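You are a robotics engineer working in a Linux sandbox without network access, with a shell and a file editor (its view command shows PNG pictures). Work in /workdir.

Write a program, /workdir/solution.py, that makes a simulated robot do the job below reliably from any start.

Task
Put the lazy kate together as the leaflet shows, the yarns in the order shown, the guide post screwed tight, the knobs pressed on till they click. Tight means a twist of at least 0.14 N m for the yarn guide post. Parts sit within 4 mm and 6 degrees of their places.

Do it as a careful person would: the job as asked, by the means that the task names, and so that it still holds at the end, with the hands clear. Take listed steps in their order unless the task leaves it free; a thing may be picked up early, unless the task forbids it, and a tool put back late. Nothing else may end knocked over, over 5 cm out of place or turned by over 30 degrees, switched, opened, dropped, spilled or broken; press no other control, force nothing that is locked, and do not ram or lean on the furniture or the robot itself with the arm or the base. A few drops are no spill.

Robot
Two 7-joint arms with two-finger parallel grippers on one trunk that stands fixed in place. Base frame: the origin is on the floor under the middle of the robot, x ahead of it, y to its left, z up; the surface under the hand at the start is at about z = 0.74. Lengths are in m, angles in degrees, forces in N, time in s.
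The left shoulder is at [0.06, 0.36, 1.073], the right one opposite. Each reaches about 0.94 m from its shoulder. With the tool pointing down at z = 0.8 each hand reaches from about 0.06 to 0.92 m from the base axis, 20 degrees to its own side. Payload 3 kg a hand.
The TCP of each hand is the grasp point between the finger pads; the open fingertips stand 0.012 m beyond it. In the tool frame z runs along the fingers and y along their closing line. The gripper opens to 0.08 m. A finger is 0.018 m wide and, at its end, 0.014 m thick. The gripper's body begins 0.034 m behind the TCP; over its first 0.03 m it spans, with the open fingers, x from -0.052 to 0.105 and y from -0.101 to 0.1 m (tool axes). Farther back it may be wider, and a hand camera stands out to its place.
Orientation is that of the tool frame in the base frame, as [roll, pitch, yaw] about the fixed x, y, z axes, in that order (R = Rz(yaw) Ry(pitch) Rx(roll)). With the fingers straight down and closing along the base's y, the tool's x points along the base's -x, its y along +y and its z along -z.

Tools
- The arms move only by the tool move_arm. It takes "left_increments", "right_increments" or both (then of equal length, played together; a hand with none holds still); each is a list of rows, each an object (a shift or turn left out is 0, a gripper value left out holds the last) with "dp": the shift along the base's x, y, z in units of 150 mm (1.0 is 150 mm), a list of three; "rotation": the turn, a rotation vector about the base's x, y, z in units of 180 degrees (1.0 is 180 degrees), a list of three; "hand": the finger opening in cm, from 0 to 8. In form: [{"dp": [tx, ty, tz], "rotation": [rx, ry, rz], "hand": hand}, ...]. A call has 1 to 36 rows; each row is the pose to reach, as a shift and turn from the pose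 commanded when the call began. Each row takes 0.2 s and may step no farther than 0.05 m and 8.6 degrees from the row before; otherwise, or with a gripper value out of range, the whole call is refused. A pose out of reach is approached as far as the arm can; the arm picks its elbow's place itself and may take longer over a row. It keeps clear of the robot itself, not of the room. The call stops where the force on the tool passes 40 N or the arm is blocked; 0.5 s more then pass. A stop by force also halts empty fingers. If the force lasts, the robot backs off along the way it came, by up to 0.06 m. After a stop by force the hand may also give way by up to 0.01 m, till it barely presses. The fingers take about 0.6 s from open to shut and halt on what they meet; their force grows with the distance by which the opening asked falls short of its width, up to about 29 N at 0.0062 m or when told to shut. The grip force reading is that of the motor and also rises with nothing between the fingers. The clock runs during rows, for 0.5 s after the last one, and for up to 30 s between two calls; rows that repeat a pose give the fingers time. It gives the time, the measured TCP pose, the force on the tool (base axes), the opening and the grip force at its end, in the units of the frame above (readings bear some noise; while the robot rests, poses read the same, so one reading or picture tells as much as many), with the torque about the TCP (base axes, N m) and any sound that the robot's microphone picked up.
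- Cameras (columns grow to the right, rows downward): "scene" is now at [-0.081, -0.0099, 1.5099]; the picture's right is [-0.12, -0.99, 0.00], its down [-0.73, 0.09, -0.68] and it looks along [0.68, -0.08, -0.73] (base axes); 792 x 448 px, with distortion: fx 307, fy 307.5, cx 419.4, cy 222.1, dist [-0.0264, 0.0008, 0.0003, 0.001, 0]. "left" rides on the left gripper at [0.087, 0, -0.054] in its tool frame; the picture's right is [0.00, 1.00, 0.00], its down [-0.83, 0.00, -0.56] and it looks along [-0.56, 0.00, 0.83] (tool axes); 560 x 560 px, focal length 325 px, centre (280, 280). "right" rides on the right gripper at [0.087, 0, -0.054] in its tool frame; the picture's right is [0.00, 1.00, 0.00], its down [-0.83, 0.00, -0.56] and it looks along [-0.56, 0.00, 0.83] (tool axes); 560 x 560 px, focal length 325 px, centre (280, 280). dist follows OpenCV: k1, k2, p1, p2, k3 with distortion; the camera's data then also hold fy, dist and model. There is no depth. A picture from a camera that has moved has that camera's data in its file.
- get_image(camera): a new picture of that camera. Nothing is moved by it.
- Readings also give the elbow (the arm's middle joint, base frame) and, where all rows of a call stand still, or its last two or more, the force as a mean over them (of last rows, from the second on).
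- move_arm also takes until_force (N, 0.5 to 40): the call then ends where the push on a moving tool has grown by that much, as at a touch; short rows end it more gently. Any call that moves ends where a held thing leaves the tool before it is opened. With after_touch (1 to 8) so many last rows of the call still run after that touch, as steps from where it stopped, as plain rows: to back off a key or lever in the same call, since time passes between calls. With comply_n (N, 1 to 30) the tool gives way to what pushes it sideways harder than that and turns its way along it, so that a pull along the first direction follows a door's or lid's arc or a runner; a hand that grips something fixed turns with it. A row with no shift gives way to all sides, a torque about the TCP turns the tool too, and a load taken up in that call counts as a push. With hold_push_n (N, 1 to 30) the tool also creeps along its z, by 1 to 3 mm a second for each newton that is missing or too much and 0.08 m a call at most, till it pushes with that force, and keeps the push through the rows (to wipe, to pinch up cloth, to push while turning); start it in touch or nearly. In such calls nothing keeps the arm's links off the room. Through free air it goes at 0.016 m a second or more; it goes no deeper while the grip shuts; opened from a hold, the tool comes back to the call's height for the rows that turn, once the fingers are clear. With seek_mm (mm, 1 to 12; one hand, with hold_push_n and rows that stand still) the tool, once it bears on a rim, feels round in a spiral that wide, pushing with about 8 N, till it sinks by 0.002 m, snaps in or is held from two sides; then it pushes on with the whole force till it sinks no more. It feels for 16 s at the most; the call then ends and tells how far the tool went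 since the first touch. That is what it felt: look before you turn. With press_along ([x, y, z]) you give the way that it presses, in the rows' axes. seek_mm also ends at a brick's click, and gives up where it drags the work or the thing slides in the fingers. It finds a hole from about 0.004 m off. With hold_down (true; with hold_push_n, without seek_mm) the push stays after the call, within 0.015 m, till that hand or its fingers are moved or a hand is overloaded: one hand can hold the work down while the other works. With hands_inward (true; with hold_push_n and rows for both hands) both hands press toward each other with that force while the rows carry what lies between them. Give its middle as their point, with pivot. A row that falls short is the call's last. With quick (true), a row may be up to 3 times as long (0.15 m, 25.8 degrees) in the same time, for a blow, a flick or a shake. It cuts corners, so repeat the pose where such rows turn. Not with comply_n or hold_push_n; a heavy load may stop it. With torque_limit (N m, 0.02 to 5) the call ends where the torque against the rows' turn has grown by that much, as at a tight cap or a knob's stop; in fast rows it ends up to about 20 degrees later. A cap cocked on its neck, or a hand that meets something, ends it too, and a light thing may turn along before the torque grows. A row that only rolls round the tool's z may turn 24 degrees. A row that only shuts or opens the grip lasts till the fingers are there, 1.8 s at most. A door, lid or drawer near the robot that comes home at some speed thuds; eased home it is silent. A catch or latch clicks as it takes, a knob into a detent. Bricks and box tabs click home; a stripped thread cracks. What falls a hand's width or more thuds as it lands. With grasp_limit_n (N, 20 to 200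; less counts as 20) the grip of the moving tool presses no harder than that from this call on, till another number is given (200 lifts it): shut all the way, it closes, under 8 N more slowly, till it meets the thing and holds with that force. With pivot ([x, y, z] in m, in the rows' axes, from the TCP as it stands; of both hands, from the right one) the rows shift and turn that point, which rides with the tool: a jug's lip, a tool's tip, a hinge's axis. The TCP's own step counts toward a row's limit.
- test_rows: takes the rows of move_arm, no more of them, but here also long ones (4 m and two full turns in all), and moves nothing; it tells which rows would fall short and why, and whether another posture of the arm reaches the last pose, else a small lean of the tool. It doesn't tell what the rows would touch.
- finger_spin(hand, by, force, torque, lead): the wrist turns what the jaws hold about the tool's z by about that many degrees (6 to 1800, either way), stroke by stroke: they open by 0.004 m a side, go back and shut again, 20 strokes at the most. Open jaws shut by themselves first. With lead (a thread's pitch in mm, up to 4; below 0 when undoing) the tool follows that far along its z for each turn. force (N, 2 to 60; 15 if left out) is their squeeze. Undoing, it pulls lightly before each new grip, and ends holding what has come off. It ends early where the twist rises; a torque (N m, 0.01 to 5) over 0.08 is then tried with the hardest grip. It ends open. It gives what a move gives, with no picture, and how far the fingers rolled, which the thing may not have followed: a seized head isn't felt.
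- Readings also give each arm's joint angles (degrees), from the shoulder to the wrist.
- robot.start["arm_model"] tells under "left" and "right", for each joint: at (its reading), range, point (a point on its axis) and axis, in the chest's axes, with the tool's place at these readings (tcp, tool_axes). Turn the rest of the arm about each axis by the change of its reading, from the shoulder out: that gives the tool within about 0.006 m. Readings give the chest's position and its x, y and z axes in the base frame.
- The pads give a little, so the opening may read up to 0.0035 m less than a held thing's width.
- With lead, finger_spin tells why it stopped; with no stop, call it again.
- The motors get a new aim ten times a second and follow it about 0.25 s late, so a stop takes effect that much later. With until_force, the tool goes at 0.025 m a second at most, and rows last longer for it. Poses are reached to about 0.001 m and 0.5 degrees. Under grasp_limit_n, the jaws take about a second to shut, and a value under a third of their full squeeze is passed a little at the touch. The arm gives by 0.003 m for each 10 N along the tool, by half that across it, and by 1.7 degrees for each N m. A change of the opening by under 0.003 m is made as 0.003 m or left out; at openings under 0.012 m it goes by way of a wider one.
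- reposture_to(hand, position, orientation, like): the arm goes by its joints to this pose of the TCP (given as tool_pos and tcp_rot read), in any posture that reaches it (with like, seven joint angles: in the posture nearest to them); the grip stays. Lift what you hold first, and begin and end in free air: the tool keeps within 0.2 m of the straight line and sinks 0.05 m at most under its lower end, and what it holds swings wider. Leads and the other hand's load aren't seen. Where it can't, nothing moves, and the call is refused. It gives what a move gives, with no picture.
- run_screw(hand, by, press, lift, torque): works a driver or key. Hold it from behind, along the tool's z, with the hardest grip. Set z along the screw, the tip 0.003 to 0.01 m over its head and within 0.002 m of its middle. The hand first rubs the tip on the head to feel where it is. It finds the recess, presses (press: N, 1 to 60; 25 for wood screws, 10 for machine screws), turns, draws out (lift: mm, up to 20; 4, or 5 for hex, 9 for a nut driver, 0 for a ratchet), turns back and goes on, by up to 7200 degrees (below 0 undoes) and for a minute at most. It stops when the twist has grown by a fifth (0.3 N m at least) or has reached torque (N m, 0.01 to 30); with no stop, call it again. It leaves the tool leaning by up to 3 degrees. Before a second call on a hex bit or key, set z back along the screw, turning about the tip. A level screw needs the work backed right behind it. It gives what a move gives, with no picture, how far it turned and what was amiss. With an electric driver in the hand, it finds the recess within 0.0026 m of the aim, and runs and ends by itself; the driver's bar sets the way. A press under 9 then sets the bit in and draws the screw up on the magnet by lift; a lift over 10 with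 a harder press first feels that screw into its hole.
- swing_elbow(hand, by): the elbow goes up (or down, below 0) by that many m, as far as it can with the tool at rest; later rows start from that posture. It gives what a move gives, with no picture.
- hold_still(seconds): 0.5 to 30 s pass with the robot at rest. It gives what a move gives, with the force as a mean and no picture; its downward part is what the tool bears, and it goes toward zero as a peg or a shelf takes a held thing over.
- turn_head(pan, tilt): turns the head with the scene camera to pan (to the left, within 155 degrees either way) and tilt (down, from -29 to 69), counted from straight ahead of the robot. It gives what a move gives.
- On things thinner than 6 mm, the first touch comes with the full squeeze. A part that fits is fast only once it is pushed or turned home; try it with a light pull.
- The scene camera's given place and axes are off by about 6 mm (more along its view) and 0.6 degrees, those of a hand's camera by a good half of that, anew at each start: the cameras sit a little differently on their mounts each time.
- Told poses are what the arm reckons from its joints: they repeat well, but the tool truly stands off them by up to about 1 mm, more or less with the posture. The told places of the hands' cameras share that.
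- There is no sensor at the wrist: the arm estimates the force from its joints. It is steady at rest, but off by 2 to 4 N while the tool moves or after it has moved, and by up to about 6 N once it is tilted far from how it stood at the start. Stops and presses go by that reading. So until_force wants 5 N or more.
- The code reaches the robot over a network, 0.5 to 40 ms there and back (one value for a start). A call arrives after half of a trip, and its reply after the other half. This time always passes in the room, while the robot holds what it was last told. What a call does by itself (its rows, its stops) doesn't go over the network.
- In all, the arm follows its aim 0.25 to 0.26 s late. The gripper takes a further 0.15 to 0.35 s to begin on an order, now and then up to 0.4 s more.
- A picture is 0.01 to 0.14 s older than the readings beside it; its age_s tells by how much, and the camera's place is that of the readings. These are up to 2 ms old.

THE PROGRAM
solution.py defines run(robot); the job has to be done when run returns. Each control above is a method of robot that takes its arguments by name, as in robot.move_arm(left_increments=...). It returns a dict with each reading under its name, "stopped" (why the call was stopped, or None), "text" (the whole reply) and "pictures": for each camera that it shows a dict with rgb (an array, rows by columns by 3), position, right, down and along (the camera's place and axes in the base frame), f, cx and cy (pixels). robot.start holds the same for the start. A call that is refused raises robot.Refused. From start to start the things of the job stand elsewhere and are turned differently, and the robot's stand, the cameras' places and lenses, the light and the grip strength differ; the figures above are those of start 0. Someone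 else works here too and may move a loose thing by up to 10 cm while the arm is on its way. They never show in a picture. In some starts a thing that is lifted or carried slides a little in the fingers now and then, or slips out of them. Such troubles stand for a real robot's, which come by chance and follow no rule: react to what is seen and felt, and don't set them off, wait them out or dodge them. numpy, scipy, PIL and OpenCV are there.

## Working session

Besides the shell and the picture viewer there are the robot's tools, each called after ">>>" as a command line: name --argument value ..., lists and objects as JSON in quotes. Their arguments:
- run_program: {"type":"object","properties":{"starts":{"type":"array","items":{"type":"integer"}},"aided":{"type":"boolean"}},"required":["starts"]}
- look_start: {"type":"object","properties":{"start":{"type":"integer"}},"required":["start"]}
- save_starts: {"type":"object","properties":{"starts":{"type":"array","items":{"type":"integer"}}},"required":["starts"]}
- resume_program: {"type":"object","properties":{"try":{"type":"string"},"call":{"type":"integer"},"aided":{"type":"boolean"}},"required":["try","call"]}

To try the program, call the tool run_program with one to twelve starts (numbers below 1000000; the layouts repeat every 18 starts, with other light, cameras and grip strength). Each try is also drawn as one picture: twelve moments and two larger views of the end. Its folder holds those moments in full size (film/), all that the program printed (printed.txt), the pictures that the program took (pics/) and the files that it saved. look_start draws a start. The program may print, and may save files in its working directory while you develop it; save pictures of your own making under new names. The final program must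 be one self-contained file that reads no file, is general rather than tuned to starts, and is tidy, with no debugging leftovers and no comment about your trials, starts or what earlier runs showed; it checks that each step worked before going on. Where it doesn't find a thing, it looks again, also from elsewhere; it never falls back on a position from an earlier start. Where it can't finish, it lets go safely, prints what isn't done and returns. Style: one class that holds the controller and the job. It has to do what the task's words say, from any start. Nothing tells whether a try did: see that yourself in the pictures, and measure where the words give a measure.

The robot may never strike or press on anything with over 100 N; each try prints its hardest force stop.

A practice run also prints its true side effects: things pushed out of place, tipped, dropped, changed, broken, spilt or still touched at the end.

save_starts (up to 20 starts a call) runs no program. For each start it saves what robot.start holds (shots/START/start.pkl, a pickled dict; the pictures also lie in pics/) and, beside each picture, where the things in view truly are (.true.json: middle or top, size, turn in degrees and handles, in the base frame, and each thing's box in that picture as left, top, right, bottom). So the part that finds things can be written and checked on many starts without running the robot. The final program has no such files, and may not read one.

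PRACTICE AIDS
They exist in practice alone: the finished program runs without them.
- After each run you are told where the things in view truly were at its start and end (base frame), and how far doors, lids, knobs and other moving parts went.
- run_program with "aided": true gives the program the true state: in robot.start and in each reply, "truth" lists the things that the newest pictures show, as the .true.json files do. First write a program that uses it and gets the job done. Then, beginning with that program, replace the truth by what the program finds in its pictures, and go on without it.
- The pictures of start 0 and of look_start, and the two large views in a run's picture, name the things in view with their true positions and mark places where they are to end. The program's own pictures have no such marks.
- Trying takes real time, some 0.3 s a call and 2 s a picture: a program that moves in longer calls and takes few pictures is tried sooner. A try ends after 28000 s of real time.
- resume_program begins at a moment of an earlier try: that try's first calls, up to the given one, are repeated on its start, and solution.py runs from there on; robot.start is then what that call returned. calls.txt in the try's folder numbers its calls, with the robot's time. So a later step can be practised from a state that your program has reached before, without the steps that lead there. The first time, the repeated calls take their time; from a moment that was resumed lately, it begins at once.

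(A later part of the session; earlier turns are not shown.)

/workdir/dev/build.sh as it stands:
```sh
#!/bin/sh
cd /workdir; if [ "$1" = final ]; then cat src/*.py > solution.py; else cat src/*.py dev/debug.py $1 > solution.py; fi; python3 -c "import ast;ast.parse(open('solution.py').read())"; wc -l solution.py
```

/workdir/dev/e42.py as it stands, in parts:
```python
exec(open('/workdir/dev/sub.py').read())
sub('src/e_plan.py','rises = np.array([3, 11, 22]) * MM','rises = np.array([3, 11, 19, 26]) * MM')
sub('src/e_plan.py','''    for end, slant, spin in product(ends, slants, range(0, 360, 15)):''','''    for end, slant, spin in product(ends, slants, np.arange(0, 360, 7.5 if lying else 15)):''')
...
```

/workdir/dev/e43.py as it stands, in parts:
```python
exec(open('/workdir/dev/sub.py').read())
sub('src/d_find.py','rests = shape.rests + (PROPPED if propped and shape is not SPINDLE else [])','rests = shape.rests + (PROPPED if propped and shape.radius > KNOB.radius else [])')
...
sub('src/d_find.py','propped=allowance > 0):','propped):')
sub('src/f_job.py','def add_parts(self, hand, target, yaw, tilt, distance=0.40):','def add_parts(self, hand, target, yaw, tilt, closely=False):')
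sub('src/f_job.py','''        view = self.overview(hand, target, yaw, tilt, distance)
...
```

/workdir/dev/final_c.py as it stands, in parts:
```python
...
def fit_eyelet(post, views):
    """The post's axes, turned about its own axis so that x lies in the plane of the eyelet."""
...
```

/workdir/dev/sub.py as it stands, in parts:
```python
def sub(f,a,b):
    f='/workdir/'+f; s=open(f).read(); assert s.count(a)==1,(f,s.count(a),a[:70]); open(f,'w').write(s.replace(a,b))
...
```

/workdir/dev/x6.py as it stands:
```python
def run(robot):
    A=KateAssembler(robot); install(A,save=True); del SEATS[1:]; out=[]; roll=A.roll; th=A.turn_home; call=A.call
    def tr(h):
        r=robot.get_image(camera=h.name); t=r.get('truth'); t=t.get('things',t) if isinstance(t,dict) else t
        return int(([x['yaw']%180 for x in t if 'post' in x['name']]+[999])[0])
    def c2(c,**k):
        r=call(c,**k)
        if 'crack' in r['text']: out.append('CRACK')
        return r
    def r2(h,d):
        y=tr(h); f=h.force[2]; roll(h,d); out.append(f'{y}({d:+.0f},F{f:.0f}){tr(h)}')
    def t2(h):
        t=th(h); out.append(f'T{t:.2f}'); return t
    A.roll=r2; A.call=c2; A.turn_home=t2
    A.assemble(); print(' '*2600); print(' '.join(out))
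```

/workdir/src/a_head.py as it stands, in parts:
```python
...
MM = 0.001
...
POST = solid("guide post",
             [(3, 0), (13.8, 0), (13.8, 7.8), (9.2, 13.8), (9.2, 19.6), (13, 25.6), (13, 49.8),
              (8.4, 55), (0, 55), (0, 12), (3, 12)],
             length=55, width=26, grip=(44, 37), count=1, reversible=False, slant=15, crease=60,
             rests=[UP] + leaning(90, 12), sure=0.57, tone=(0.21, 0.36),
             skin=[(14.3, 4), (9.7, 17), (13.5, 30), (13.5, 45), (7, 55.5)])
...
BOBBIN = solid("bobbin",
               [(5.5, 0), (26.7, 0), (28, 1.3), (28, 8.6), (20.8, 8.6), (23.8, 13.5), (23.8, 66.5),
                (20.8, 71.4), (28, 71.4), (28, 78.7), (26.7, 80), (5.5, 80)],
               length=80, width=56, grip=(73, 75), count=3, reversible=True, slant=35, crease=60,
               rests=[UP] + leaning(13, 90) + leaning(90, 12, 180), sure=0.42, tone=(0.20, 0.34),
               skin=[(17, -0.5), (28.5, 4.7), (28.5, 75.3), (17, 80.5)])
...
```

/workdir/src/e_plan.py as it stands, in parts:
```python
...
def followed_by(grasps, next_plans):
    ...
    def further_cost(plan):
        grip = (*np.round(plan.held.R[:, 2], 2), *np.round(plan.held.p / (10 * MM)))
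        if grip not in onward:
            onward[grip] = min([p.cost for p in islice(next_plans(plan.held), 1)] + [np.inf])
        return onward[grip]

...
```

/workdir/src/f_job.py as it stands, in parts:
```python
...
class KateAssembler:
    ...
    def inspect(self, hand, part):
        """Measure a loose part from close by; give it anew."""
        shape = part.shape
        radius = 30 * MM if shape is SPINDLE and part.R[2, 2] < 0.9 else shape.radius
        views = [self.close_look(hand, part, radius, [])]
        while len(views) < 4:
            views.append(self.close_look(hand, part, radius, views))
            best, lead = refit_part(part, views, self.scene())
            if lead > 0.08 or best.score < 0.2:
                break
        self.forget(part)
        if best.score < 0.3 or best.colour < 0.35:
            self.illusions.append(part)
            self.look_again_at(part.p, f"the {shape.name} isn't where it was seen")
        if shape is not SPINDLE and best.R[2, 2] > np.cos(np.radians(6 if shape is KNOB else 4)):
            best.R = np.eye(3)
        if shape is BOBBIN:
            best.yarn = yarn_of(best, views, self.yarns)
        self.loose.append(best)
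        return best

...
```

```bash
cd /workdir && python3 - <<'EOF'
exec(open('dev/sub.py').read())
sub('src/e_plan.py', """        grip = (*np.round(plan.held.R[:, 2], 2), *np.round(plan.held.p / (10 * MM)))
""", """        axes = plan.held.R if plan.held.shape is POST else plan.held.R[:, 2]
        grip = (*np.round(axes, 2).flat, *np.round(plan.held.p / (10 * MM)))
""")
sub('src/f_job.py', """            best.R = np.eye(3)
        if shape is BOBBIN:
""", """            best.R = np.eye(3)
        if shape is POST:
            best.R = fit_eyelet(best, views)
        if shape is BOBBIN:
""")
EOF
dev/build.sh dev/x6.py; cat dev/debug.py | head -80
```

```text
2341 solution.py


# ======== dev only
import pickle, time, traceback
def _r(v,n=1): return np.round(np.asarray(v,float),n).tolist()
TN={'guide post':'guide post','spindle':'spindle','cork pad':'cork','bobbin':'bobbin','knob':'knob'}
def install(A,save=True):
    A.n=0; A.truth=[]; A.known={}; A.inhand=''; A.clock=0; A.t0=time.time()
    def log(*a): print(f'[{A.clock:.0f}|{A.n}]',*a)
    A.log=log
    def err(shape,p,R=None):
        c=[t for t in A.truth if TN[shape.name] in t['name']]
        if not c: return ''
        t=min(c,key=lambda t:np.linalg.norm(np.array(t['centre'])-p)); q=p+(R[:,2]*0.010 if shape is POST and R is not None else 0)
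        return f"err{_r((q-t['centre'])*1000)} T{t['tilt']}"
    def ds(p): return f"{p.shape.name} {_r(p.p,4)} ax{_r(p.R[:,2],2)} s{getattr(p,'score',0):.2f}/{getattr(p,'colour',0):.2f} y{p.yarn} {err(p.shape,p.p,p.R)}"
    def wrap(name,after=None,before=None):
        f=getattr(A,name)
        def g(*a,**k):
            if before: before(*a,**k)
            r=f(*a,**k)
            if after: after(r,*a,**k)
            return r
        setattr(A,name,g)
    def wrapg(name,after):
        f=globals()[name]; f=getattr(f,'orig',f)
        def g(*a,**k):
            r=f(*a,**k); after(r,*a,**k); return r
        g.orig=f; globals()[name]=g
    def rd(reply):
        A.clock=reply.get('clock',A.clock)
        if reply.get('truth') and reply.get('pictures'):
            t=reply['truth']; A.truth=t.get('things',t) if isinstance(t,dict) else t
            H=A.holder()
            for x in A.truth:
                c=np.array(x['centre'])
                if H and TN[H.held.shape.name] in x['name'] and np.linalg.norm(c-H.tool.p)<.055 and np.linalg.norm(c-compose(H.tool,H.held).p)<.04:
                    A.inhand=f"TRUE{_r(to_local(H.tool,c)*1000)} T{x['tilt']}"; continue
                K=A.known.setdefault(x['name'],[])
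                if not any(np.linalg.norm(c-k)<.003 for k in K):
                    if len(K)>=(3 if any(w in x['name'] for w in('spindle','cork','knob')) else 1) and not (A.base and any(np.linalg.norm(c-to_world(A.base,s.middle))<.017 and TN[s.shape.name] in x['name'] for s in A.filled())):
                        log('  TRUTH moved',x['name'],x['centre'],'T',x['tilt'],'yaw',x['yaw'])
                    K.append(c)
        if reply.get('pictures'): A.pic=reply['pictures']
        ex=[l[:170] for l in reply['text'].split('\n') if l.startswith(('heard','stopped')) or 'seek' in l or 'rolled' in l or 'sank' in l]
        if ex or reply.get('stopped'):
            h=[h for h in A.hands if not h.parked][0]
            log('   !',[e[:110] for e in ex] or str(reply.get('stopped'))[:150],_r(h.tool.p,4),'F',_r(h.force),'gap',h.gap)
    wrap('take_readings',lambda r,reply:rd(reply))
    def sv(v,hand):
        A.n+=1; v.n=A.n
        if save:
            pic=dict(A.pic[hand.name]); pic['rgb']=cv2.imencode('.jpg',np.ascontiguousarray(pic['rgb']),[1,97,cv2.IMWRITE_JPEG_SAMPLING_FACTOR,cv2.IMWRITE_JPEG_SAMPLING_FACTOR_444])[1]
            pk=lambda p:p and dict(shape=p.shape.name,p=p.p,R=p.R,yarn=p.yarn)
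            pr=lambda p:p and (p.p,p.R)
            pickle.dump(dict(pic=pic,mount=hand.mount,white=hand.white,tool=pr(hand.tool),gap=hand.gap,hand=hand.name,held=pk(hand.held),truth=A.truth,base=pr(A.base),board=pr(A.board),leaflet=pr(A.leaflet),parts=[pk(p) for p in A.scene().parts] if A.base else [],yarns=A.yarns),open(f'v{A.n:03d}.pk','wb'))
    wrap('look',sv)
    wrap('find_base',lambda r,h:log('base',_r(A.base.p,4),f'{heading(A.base.R[:,0]):.1f} s{A.base.score:.2f}'))
    wrapg('calibrate',lambda r,v,*a:log('cal',len(v),_r(r[0]*1000),_r(r[1].p,4),f'rms {r[2]:.2f}'))
    wrap('find_board',lambda r,h:log('board',_r(A.board.p,4),_r(heading(A.board.R[:,0]))))
    wrap('read_leaflet',lambda r,h:log('leaflet',_r(A.leaflet.p,3),_r(A.yarns,2)))
    wrapg("spot_parts",lambda r,*a,**k:[log('  spot',ds(p)) for p in r])
    wrapg('refit_part',lambda r,p,v,*a:log('  refit',len(v),ds(r[0]),f'lead {r[1]:.2f}'))
    wrap('inspect',lambda r,h,p:r.shape is BOBBIN and log('  yarn',r.yarn))
    def fh(r,held,views):
        w=compose(views[-1].tool,r); d=turn_between(held,r)
        log('  held',f's{r.score:.2f}',_r(r.p*1000),'d',_r((r.p-held.p)*1000),f'slant {slant_of(r):.1f} (was {slant_of(held):.1f}) roll {np.degrees(r.R[1,2]):.1f}',err(r.shape,w.p,w.R),A.inhand)
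    wrapg('fit_held',fh)
    wrapg('fit_tip',lambda r,v,b,s:log('  tip',_r((r[0]-to_world(b,s.mouth))*1000),f's{r[1]:.2f}'))
    def ff(r,v,e,s,g):
        if g<0.002: log('  base',_r((r.p-s.p)*1000),f'{heading(r.R[:,0]):.2f} s{r.score:.2f} n{r.count}')
    wrapg('fit_flat',ff)
    def lw(r,h,w,step,f): log('  lower: left',_r((h.tool.p-w[-1].p)*1000),'F',_r(h.force),'att',_r(angles_of(h,h.tool),0),h.name,f'el{elbow_lean(h):.0f}')
    wrap('lower',lw)
    wrap('reachable',lambda r,h,w:r or log('  unreachable',h.name,[(_r(x.p,3),_r(angles_of(h,x),0)) for x in w[-2:]]))
    wrap('pick_up',lambda r,h,p,s:log('PICKED',p.shape.name,h.name,'gap',h.gap))
    wrap('set_down',lambda r,h,p:log('SET DOWN',ds(A.loose[-1])))
    wrap('press',lambda r,h,m:log('  pressed',A.fastened,_r(h.tool.p,4),_r(h.force)))
    wrap('examine',lambda r,h,s:log('  exam',r and (ds(r),_r((to_local(A.base,r.p)-s.middle)*1000))))
    wrap('tighten',lambda r,h,p:log('  tightened',A.fastened))
```

>>> run_program --starts '[227,245,237,239,240,242]' --aided true

```text
start 227: the program ran to its end; ended at 330 s after 148 calls; force stops 0; side effects: none; picture: runs/059_start227/film.png
truly, at the start (base frame, m): steel spindle middle [0.685, 0.095, 0.814], turned -90.0 degrees; cork brake pad middle [0.462, 0.103, 0.752], turned 93.0 degrees; red yarn bobbin middle [0.423, -0.274, 0.785], turned -168.0 degrees; steel spindle middle [0.685, 0.15, 0.814], turned -90.0 degrees; cork brake pad middle [0.613, 0.256, 0.752], turned -127.0 degrees; white yarn bobbin middle [0.455, -0.099, 0.788], turned -175.0 degrees; steel spindle middle [0.685, 0.205, 0.814], turned -90.0 degrees; cork brake pad middle [0.731, 0.276, 0.752], turned 110.0 degrees; blue yarn bobbin middle [0.463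, -0.385, 0.788], turned 49.0 degrees; end knob middle [0.747, 0.144, 0.759], turned -35.0 degrees; end knob middle [0.549, 0.165, 0.759], turned 123.0 degrees; end knob middle [0.449, 0.011, 0.759], turned -80.0 degrees; yarn guide post middle [0.463, -0.464, 0.761], turned 29.0 degrees; kate base middle [0.575, -0.12, 0.77], turned -90.0 degrees; grey work board middle [0.595, -0.12, 0.757], turned -90.0 degrees; lazy kate leaflet middle [0.888, -0.12, 0.873], turned -92.0 degrees
truly, at the end (base frame, m): steel spindle middle [0.685, 0.095, 0.814], turned -90.0 degrees; cork brake pad middle [0.462, 0.103, 0.752], turned 93.0 degrees; red yarn bobbin middle [0.423, -0.274, 0.785], turned -168.0 degrees; steel spindle middle [0.685, 0.15, 0.814], turned -90.0 degrees; cork brake pad middle [0.613, 0.256, 0.752], turned -127.0 degrees; white yarn bobbin middle [0.455, -0.099, 0.788], turned -175.0 degrees; steel spindle middle [0.685, 0.205, 0.814], turned -90.0 degrees; cork brake pad middle [0.731, 0.276, 0.752], turned 110.0 degrees; blue yarn bobbin middle [0.463, -0.385, 0.788], turned 49.0 degrees; end knob middle [0.747, 0.144, 0.759], turned -35.0 degrees; end knob middle [0.549, 0.165, 0.759], turned 123.0 degrees; end knob middle [0.449, 0.011, 0.759], turned -80.0 degrees; yarn guide post middle [0.526, -0.121, 0.816], turned 89.0 degrees
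                                                                                                                                                                                                                                                                                                                                                                                                                                                                                                                                                                                                                                                                                                                                                                                                                                                                                                                                                                                                                                                                                                                                                                                                                                                                                                                                                                                                                                                                                                                                                                                                                                                                                                                                                                                                                                                                                                                                                                                                                                                                                                                                                                                                                                                                                                                                                                                                                                                                                                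                                                   
93(+10,F1)103 103(-29,F3)75 94(-24,F-0)89 T0.61

start 245: the program ran to its end; ended at 333 s after 147 calls; force stops 0; side effects: none; picture: runs/059_start245/film.png
truly, at the start (base frame, m): steel spindle middle [0.685, 0.095, 0.814], turned -90.0 degrees; cork brake pad middle [0.462, 0.103, 0.752], turned 93.0 degrees; red yarn bobbin middle [0.423, -0.274, 0.785], turned -168.0 degrees; steel spindle middle [0.685, 0.15, 0.814], turned -90.0 degrees; cork brake pad middle [0.613, 0.256, 0.752], turned -127.0 degrees; white yarn bobbin middle [0.455, -0.099, 0.788], turned -175.0 degrees; steel spindle middle [0.685, 0.205, 0.814], turned -90.0 degrees; cork brake pad middle [0.731, 0.276, 0.752], turned 110.0 degrees; blue yarn bobbin middle [0.463, -0.385, 0.788], turned 49.0 degrees; end knob middle [0.747, 0.144, 0.759], turned -35.0 degrees; end knob middle [0.549, 0.165, 0.759], turned 123.0 degrees; end knob middle [0.449, 0.011, 0.759], turned -80.0 degrees; yarn guide post middle [0.463, -0.464, 0.761], turned 29.0 degrees; kate base middle [0.575, -0.12, 0.77], turned -90.0 degrees; grey work board middle [0.595, -0.12, 0.757], turned -90.0 degrees; lazy kate leaflet middle [0.888, -0.12, 0.873], turned -92.0 degrees
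truly, at the end (base frame, m): steel spindle middle [0.685, 0.095, 0.814], turned -90.0 degrees; cork brake pad middle [0.462, 0.103, 0.752], turned 93.0 degrees; red yarn bobbin middle [0.423, -0.274, 0.785], turned -168.0 degrees; steel spindle middle [0.685, 0.15, 0.814], turned -90.0 degrees; cork brake pad middle [0.613, 0.256, 0.752], turned -127.0 degrees; white yarn bobbin middle [0.455, -0.099, 0.788], turned -175.0 degrees; steel spindle middle [0.685, 0.205, 0.814], turned -90.0 degrees; cork brake pad middle [0.731, 0.276, 0.752], turned 110.0 degrees; blue yarn bobbin middle [0.463, -0.385, 0.788], turned 49.0 degrees; end knob middle [0.747, 0.144, 0.759], turned -35.0 degrees; end knob middle [0.549, 0.165, 0.759], turned 123.0 degrees; end knob middle [0.449, 0.011, 0.759], turned -80.0 degrees; yarn guide post middle [0.527, -0.12, 0.816], turned 90.0 degrees
                                                                                                                                                                                                                                                                                                                                                                                                                                                                                                                                                                                                                                                                                                                                                                                                                                                                                                                                                                                                                                                                                                                                                                                                                                                                                                                                                                                                                                                                                                                                                                   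                                                                                                                                                                                                                                                                                                                                                                                                                                                                                                                                                                                                                                                                                                                                                                                                                                                                                                                                                                                 
92(+13,F2)104 104(-29,F4)76 91(-24,F2)90 T0.89

start 237: the program ran to its end; ended at 319 s after 146 calls; force stops 0; side effects: none; picture: runs/059_start237/film.png
truly, at the start (base frame, m): steel spindle middle [0.735, 0.045, 0.814], turned -90.0 degrees; cork brake pad middle [0.65, 0.035, 0.752], turned -90.0 degrees; red yarn bobbin middle [0.751, -0.436, 0.788], turned -16.0 degrees; steel spindle middle [0.735, 0.1, 0.814], turned -90.0 degrees; cork brake pad middle [0.502, -0.02, 0.752], turned 106.0 degrees; white yarn bobbin middle [0.627, -0.478, 0.788], turned 75.0 degrees; steel spindle middle [0.735, 0.155, 0.814], turned -90.0 degrees; cork brake pad middle [0.807, 0.166, 0.751], turned -3.0 degrees; blue yarn bobbin middle [0.504, -0.364, 0.788], turned -154.0 degrees; end knob middle [0.554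, 0.014, 0.759], turned 91.0 degrees; end knob middle [0.677, 0.214, 0.759], turned -7.0 degrees; end knob middle [0.63, 0.228, 0.759], turned 23.0 degrees; yarn guide post middle [0.6, -0.556, 0.761], turned 36.0 degrees; kate base middle [0.625, -0.17, 0.77], turned -90.0 degrees; grey work board middle [0.645, -0.17, 0.757], turned -90.0 degrees
truly, at the end (base frame, m): steel spindle middle [0.735, 0.045, 0.814], turned -90.0 degrees; cork brake pad middle [0.65, 0.035, 0.752], turned -90.0 degrees; red yarn bobbin middle [0.751, -0.436, 0.788], turned -16.0 degrees; steel spindle middle [0.735, 0.1, 0.814], turned -90.0 degrees; cork brake pad middle [0.502, -0.02, 0.752], turned 106.0 degrees; white yarn bobbin middle [0.627, -0.478, 0.788], turned 75.0 degrees; steel spindle middle [0.735, 0.155, 0.814], turned -90.0 degrees; cork brake pad middle [0.807, 0.166, 0.751], turned -3.0 degrees; blue yarn bobbin middle [0.504, -0.364, 0.788], turned -154.0 degrees; end knob middle [0.554, 0.014, 0.759], turned 91.0 degrees; end knob middle [0.677, 0.214, 0.759], turned -7.0 degrees; end knob middle [0.63, 0.228, 0.759], turned 23.0 degrees; yarn guide post middle [0.576, -0.17, 0.816], turned 89.0 degrees
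                                                                                                                                                                                                                                                                                                                                                                                                                                                                                                                                                                                                                                                                                                                                                                                                                                                                                                                                                                                                                                                                                                                                                                                                                                                                                                                                                                                                                                                                                                                                                                                                                                                                                                                                                                                                                                                                                                                                                                                                                                                                                                                                                                                                                                                                                                                                                                                                                                                                                                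                                                   
92(+13,F2)105 105(-29,F5)75 91(-24,F-0)89 T0.42

start 239: the program ran to its end; ended at 338 s after 149 calls; force stops 0; side effects: none; picture: runs/059_start239/film.png
truly, at the start (base frame, m): steel spindle middle [0.735, 0.095, 0.814], turned -90.0 degrees; cork brake pad middle [0.776, 0.263, 0.752], turned 144.0 degrees; red yarn bobbin middle [0.603, -0.332, 0.788], turned -64.0 degrees; steel spindle middle [0.735, 0.15, 0.814], turned -90.0 degrees; cork brake pad middle [0.485, -0.065, 0.751], turned 14.0 degrees; white yarn bobbin middle [0.813, -0.492, 0.786], turned -59.0 degrees; steel spindle middle [0.735, 0.205, 0.814], turned -90.0 degrees; cork brake pad middle [0.793, 0.123, 0.752], turned 114.0 degrees; blue yarn bobbin middle [0.634, -0.535, 0.785], turned 54.0 degrees; end knob middle [0.492, -0.178, 0.759], turned -169.0 degrees; end knob middle [0.656, 0.247, 0.759], turned 13.0 degrees; end knob middle [0.581, 0.173, 0.759], turned -61.0 degrees; yarn guide post middle [0.502, -0.432, 0.761], turned -128.0 degrees; kate base middle [0.625, -0.12, 0.77], turned -90.0 degrees; grey work board middle [0.645, -0.12, 0.757], turned -90.0 degrees; lazy kate leaflet middle [0.931, -0.148, 0.873], turned -87.0 degrees
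truly, at the end (base frame, m): steel spindle middle [0.735, 0.095, 0.814], turned -90.0 degrees; cork brake pad middle [0.776, 0.263, 0.752], turned 144.0 degrees; red yarn bobbin middle [0.603, -0.332, 0.788], turned -64.0 degrees; steel spindle middle [0.735, 0.15, 0.814], turned -90.0 degrees; cork brake pad middle [0.485, -0.065, 0.751], turned 14.0 degrees; white yarn bobbin middle [0.814, -0.492, 0.786], turned -59.0 degrees; steel spindle middle [0.735, 0.205, 0.814], turned -90.0 degrees; cork brake pad middle [0.793, 0.123, 0.752], turned 114.0 degrees; blue yarn bobbin middle [0.634, -0.536, 0.785], turned 54.0 degrees; end knob middle [0.492, -0.178, 0.759], turned -169.0 degrees; end knob middle [0.656, 0.247, 0.759], turned 13.0 degrees; end knob middle [0.581, 0.173, 0.759], turned -61.0 degrees; yarn guide post middle [0.576, -0.12, 0.816], turned 91.0 degrees
                                                                                                                                                                                                                                                                                                                                                                                                                                                                                                                                                                                                                                                                                                                                                                                                                                                                                                                                                                                                                                                                                                                                                                                                                                                                                                                                                                                                                                                                                                                                                                    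                                                                                                                                                                                                                                                                                                                                                                                                                                                                                                                                                                                                                                                                                                                                                                                                                                                                                                                                                            
89(+16,F0)105 105(-29,F2)76 94(-24,F-0)91 T0.09 91(-24,F2)91 T0.28

start 240: the program ran to its end; ended at 305 s after 140 calls; force stops 0; side effects: none; picture: runs/059_start240/film.png
truly, at the start (base frame, m): steel spindle middle [0.685, 0.195, 0.814], turned -90.0 degrees; cork brake pad middle [0.621, 0.391, 0.75], turned 78.0 degrees; red yarn bobbin middle [0.653, -0.418, 0.788], turned 2.0 degrees; steel spindle middle [0.685, 0.25, 0.814], turned -90.0 degrees; cork brake pad middle [0.443, 0.026, 0.752], turned 84.0 degrees; white yarn bobbin middle [0.575, -0.31, 0.788], turned 63.0 degrees; steel spindle middle [0.685, 0.305, 0.814], turned -90.0 degrees; cork brake pad middle [0.576, 0.181, 0.752], turned -93.0 degrees; blue yarn bobbin middle [0.747, -0.292, 0.788], turned -31.0 degrees; end knob middle [0.398, 0.135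, 0.751], turned 60.0 degrees; end knob middle [0.564, 0.364, 0.759], turned -38.0 degrees; end knob middle [0.723, 0.339, 0.759], turned 168.0 degrees; yarn guide post middle [0.45, -0.309, 0.761], turned -27.0 degrees; kate base middle [0.575, -0.02, 0.77], turned -90.0 degrees; grey work board middle [0.595, -0.02, 0.757], turned -90.0 degrees; lazy kate leaflet middle [0.884, -0.02, 0.873], turned -90.0 degrees
truly, at the end (base frame, m): steel spindle middle [0.685, 0.195, 0.814], turned -90.0 degrees; cork brake pad middle [0.621, 0.391, 0.75], turned 78.0 degrees; red yarn bobbin middle [0.653, -0.418, 0.788], turned 2.0 degrees; steel spindle middle [0.685, 0.25, 0.814], turned -90.0 degrees; cork brake pad middle [0.443, 0.026, 0.752], turned 84.0 degrees; white yarn bobbin middle [0.575, -0.31, 0.788], turned 63.0 degrees; steel spindle middle [0.685, 0.305, 0.814], turned -90.0 degrees; cork brake pad middle [0.576, 0.181, 0.752], turned -93.0 degrees; blue yarn bobbin middle [0.747, -0.292, 0.788], turned -31.0 degrees; end knob middle [0.398, 0.135, 0.751], turned 60.0 degrees; end knob middle [0.564, 0.364, 0.759], turned -38.0 degrees; end knob middle [0.723, 0.339, 0.759], turned 168.0 degrees; yarn guide post middle [0.527, -0.021, 0.816], turned 93.0 degrees
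                                                                                                                                                                                                                                                                                                                                                                                                                                                                                                                                                                                                                                                                                                                                                                                                                                                                                                                                                                                                                                                                                                                                                                                                                                                                                                                                                                                                                                                                                                                                                                                                                                                                                                                                                                                                                                                                                                                                                                                                                                                                                                                                                                                                                                                                                                                                                                                                                                                                                                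                                                     
92(+11,F1)96 96(-29,F5)67 93(-24,F-0)92 T0.32

start 242: the program ran to its end; ended at 329 s after 167 calls; force stops 0; side effects: none; picture: runs/059_start242/film.png
truly, at the start (base frame, m): steel spindle middle [0.685, 0.195, 0.814], turned -90.0 degrees; cork brake pad middle [0.461, 0.017, 0.752], turned 0.0 degrees; red yarn bobbin middle [0.664, -0.25, 0.788], turned 121.0 degrees; steel spindle middle [0.685, 0.25, 0.814], turned -90.0 degrees; cork brake pad middle [0.511, 0.244, 0.752], turned -100.0 degrees; white yarn bobbin middle [0.479, -0.26, 0.788], turned 132.0 degrees; steel spindle middle [0.685, 0.305, 0.814], turned -90.0 degrees; cork brake pad middle [0.594, 0.37, 0.752], turned -133.0 degrees; blue yarn bobbin middle [0.698, -0.437, 0.785], turned 40.0 degrees; end knob middle [0.728, 0.223, 0.759], turned 66.0 degrees; end knob middle [0.508, 0.182, 0.759], turned 119.0 degrees; end knob middle [0.513, 0.371, 0.759], turned 149.0 degrees; yarn guide post middle [0.539, -0.35, 0.761], turned 161.0 degrees; kate base middle [0.575, -0.02, 0.77], turned -90.0 degrees; grey work board middle [0.595, -0.02, 0.757], turned -90.0 degrees; lazy kate leaflet middle [0.884, -0.001, 0.873], turned -89.0 degrees
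truly, at the end (base frame, m): steel spindle middle [0.685, 0.195, 0.814], turned -90.0 degrees; cork brake pad middle [0.461, 0.017, 0.752], turned 0.0 degrees; red yarn bobbin middle [0.664, -0.25, 0.788], turned 121.0 degrees; steel spindle middle [0.685, 0.25, 0.814], turned -90.0 degrees; cork brake pad middle [0.511, 0.244, 0.752], turned -100.0 degrees; white yarn bobbin middle [0.479, -0.26, 0.788], turned 132.0 degrees; steel spindle middle [0.685, 0.305, 0.814], turned -90.0 degrees; cork brake pad middle [0.594, 0.37, 0.752], turned -133.0 degrees; blue yarn bobbin middle [0.698, -0.437, 0.785], turned 40.0 degrees; end knob middle [0.728, 0.223, 0.759], turned 66.0 degrees; end knob middle [0.508, 0.182, 0.759], turned 119.0 degrees; end knob middle [0.513, 0.371, 0.759], turned 149.0 degrees; yarn guide post middle [0.528, -0.021, 0.816], turned 91.0 degrees
                                                                                                                                                                                                                                                                                                                                                                                                                                                                                                                                                                                                                                                                                                                                                                                                                                                                                                                                                                                                                                                                                                                                                                                                                                                                                                                                                                                                                                                                                                                                                                        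                                                                                                                                                                                                                                                                                                                                                                                                                                                                                                                                                                                                                                                                                                                                                                                                                                                                                                                                                                            
87(+18,F0)106 106(-29,F3)77 91(-24,F1)91 T0.29
```

```bash
cd /workdir && dev/build.sh final && awk 'length>100' solution.py | wc -l && cp solution.py dev/final_d.py && rm -rf dev/src_060 && cp -r src dev/src_060 && python3 -m pyflakes solution.py 2>&1 | head; grep -n "open(\|pickle\|truth\|import " solution.py; grep -n "#" solution.py | grep -v "# ----" | cut -c1-140
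```

```text
2206 solution.py
0
python3.13: No module named pyflakes
7:from itertools import chain, combinations, islice, product
8:from types import SimpleNamespace as Record
10:import cv2
11:import numpy as np
12:from scipy.ndimage import maximum_filter
13:from scipy.optimize import least_squares
14:from scipy.spatial.transform import Rotation
21:# Base, board and leaflet have their origins in the middle of their faces. x leads away from the
22:# stud, away from the robot and up the page; y leads to the left.
37:TIGHT = 0.2                 # N m: the 0.14 that the post needs, and room for the reading's noise
38:THREAD_LEAD_IN = 14.5       # how far the post turns on the stud before its thread catches
69:PROPPED = leaning(25, 30) + leaning(45, 20) + leaning(66, 15)   # with one end up on an edge
332:             [(-23, -102, -60), (23, 102, -34.5)],      # palm
333:             [(-32, -104, -110), (32, 104, -60)],       # body
334:             [(-53, -21, -81), (-23, 21, -42)],         # block on the body's back
335:             [(70, -18, -82), (108, 18, -47)],          # camera
336:             [(20, -10, -100), (80, 10, -62)],          # its bracket
337:             [(-75, -75, -150), (75, 75, -112)],        # flange and cable
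338:             [(-60, -60, -290), (60, 60, -150)]]        # wrist
871:    for fit in fits:        # away from a rim, a part that doesn't rest level is less likely
892:    swivels = () if shape is KNOB else (0, -8, 8, -18, 18)      # a knob looks alike either way
947:SAFE_Z = TABLE_Z + BOARD_HEIGHT + BOBBIN.length + 8 * MM    # clear of parts wherever they stand
993:        return np.inf       # the wrist would have to bend over backward
1171:# A plan is a record with a cost and the tool poses to go through.
1460:    thick = part.shape.radius > KNOB.radius     # the fingers' sloping backs would wedge it down
1477:GRIP_SLACK = 6 * MM         # how much less than a held part's width the opening may read
1480:# Looks over the table, as (x, y) from the board's middle, yaw and tilt, for the left hand's half.
1499:        self.loose = []         # the parts that lie about
1500:        self.entered = None     # the seat into which a part has been put but not yet been seen
1501:        self.done = []          # the seats whose part is fast and was seen to sit right
1502:        self.doubts = []        # points where things were not as they had been seen
1503:        self.stuck = []         # the points where a part couldn't be taken, once for each try
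1504:        self.dead_ends = []     # poses that a hand set out for but didn't get to
1505:        self.illusions = []     # what looked like parts from afar, but not from close by
1506:        self.allowance = 0.0    # how much worse than usual a part may look, once one isn't found
1507:        self.misses = 0         # how often the part in the hand has failed to go in
1508:        self.blocked = None     # the point that the part in the hand is being moved away from
1509:        self.fastened = False   # whether the last part was felt to be tight or heard to click
```

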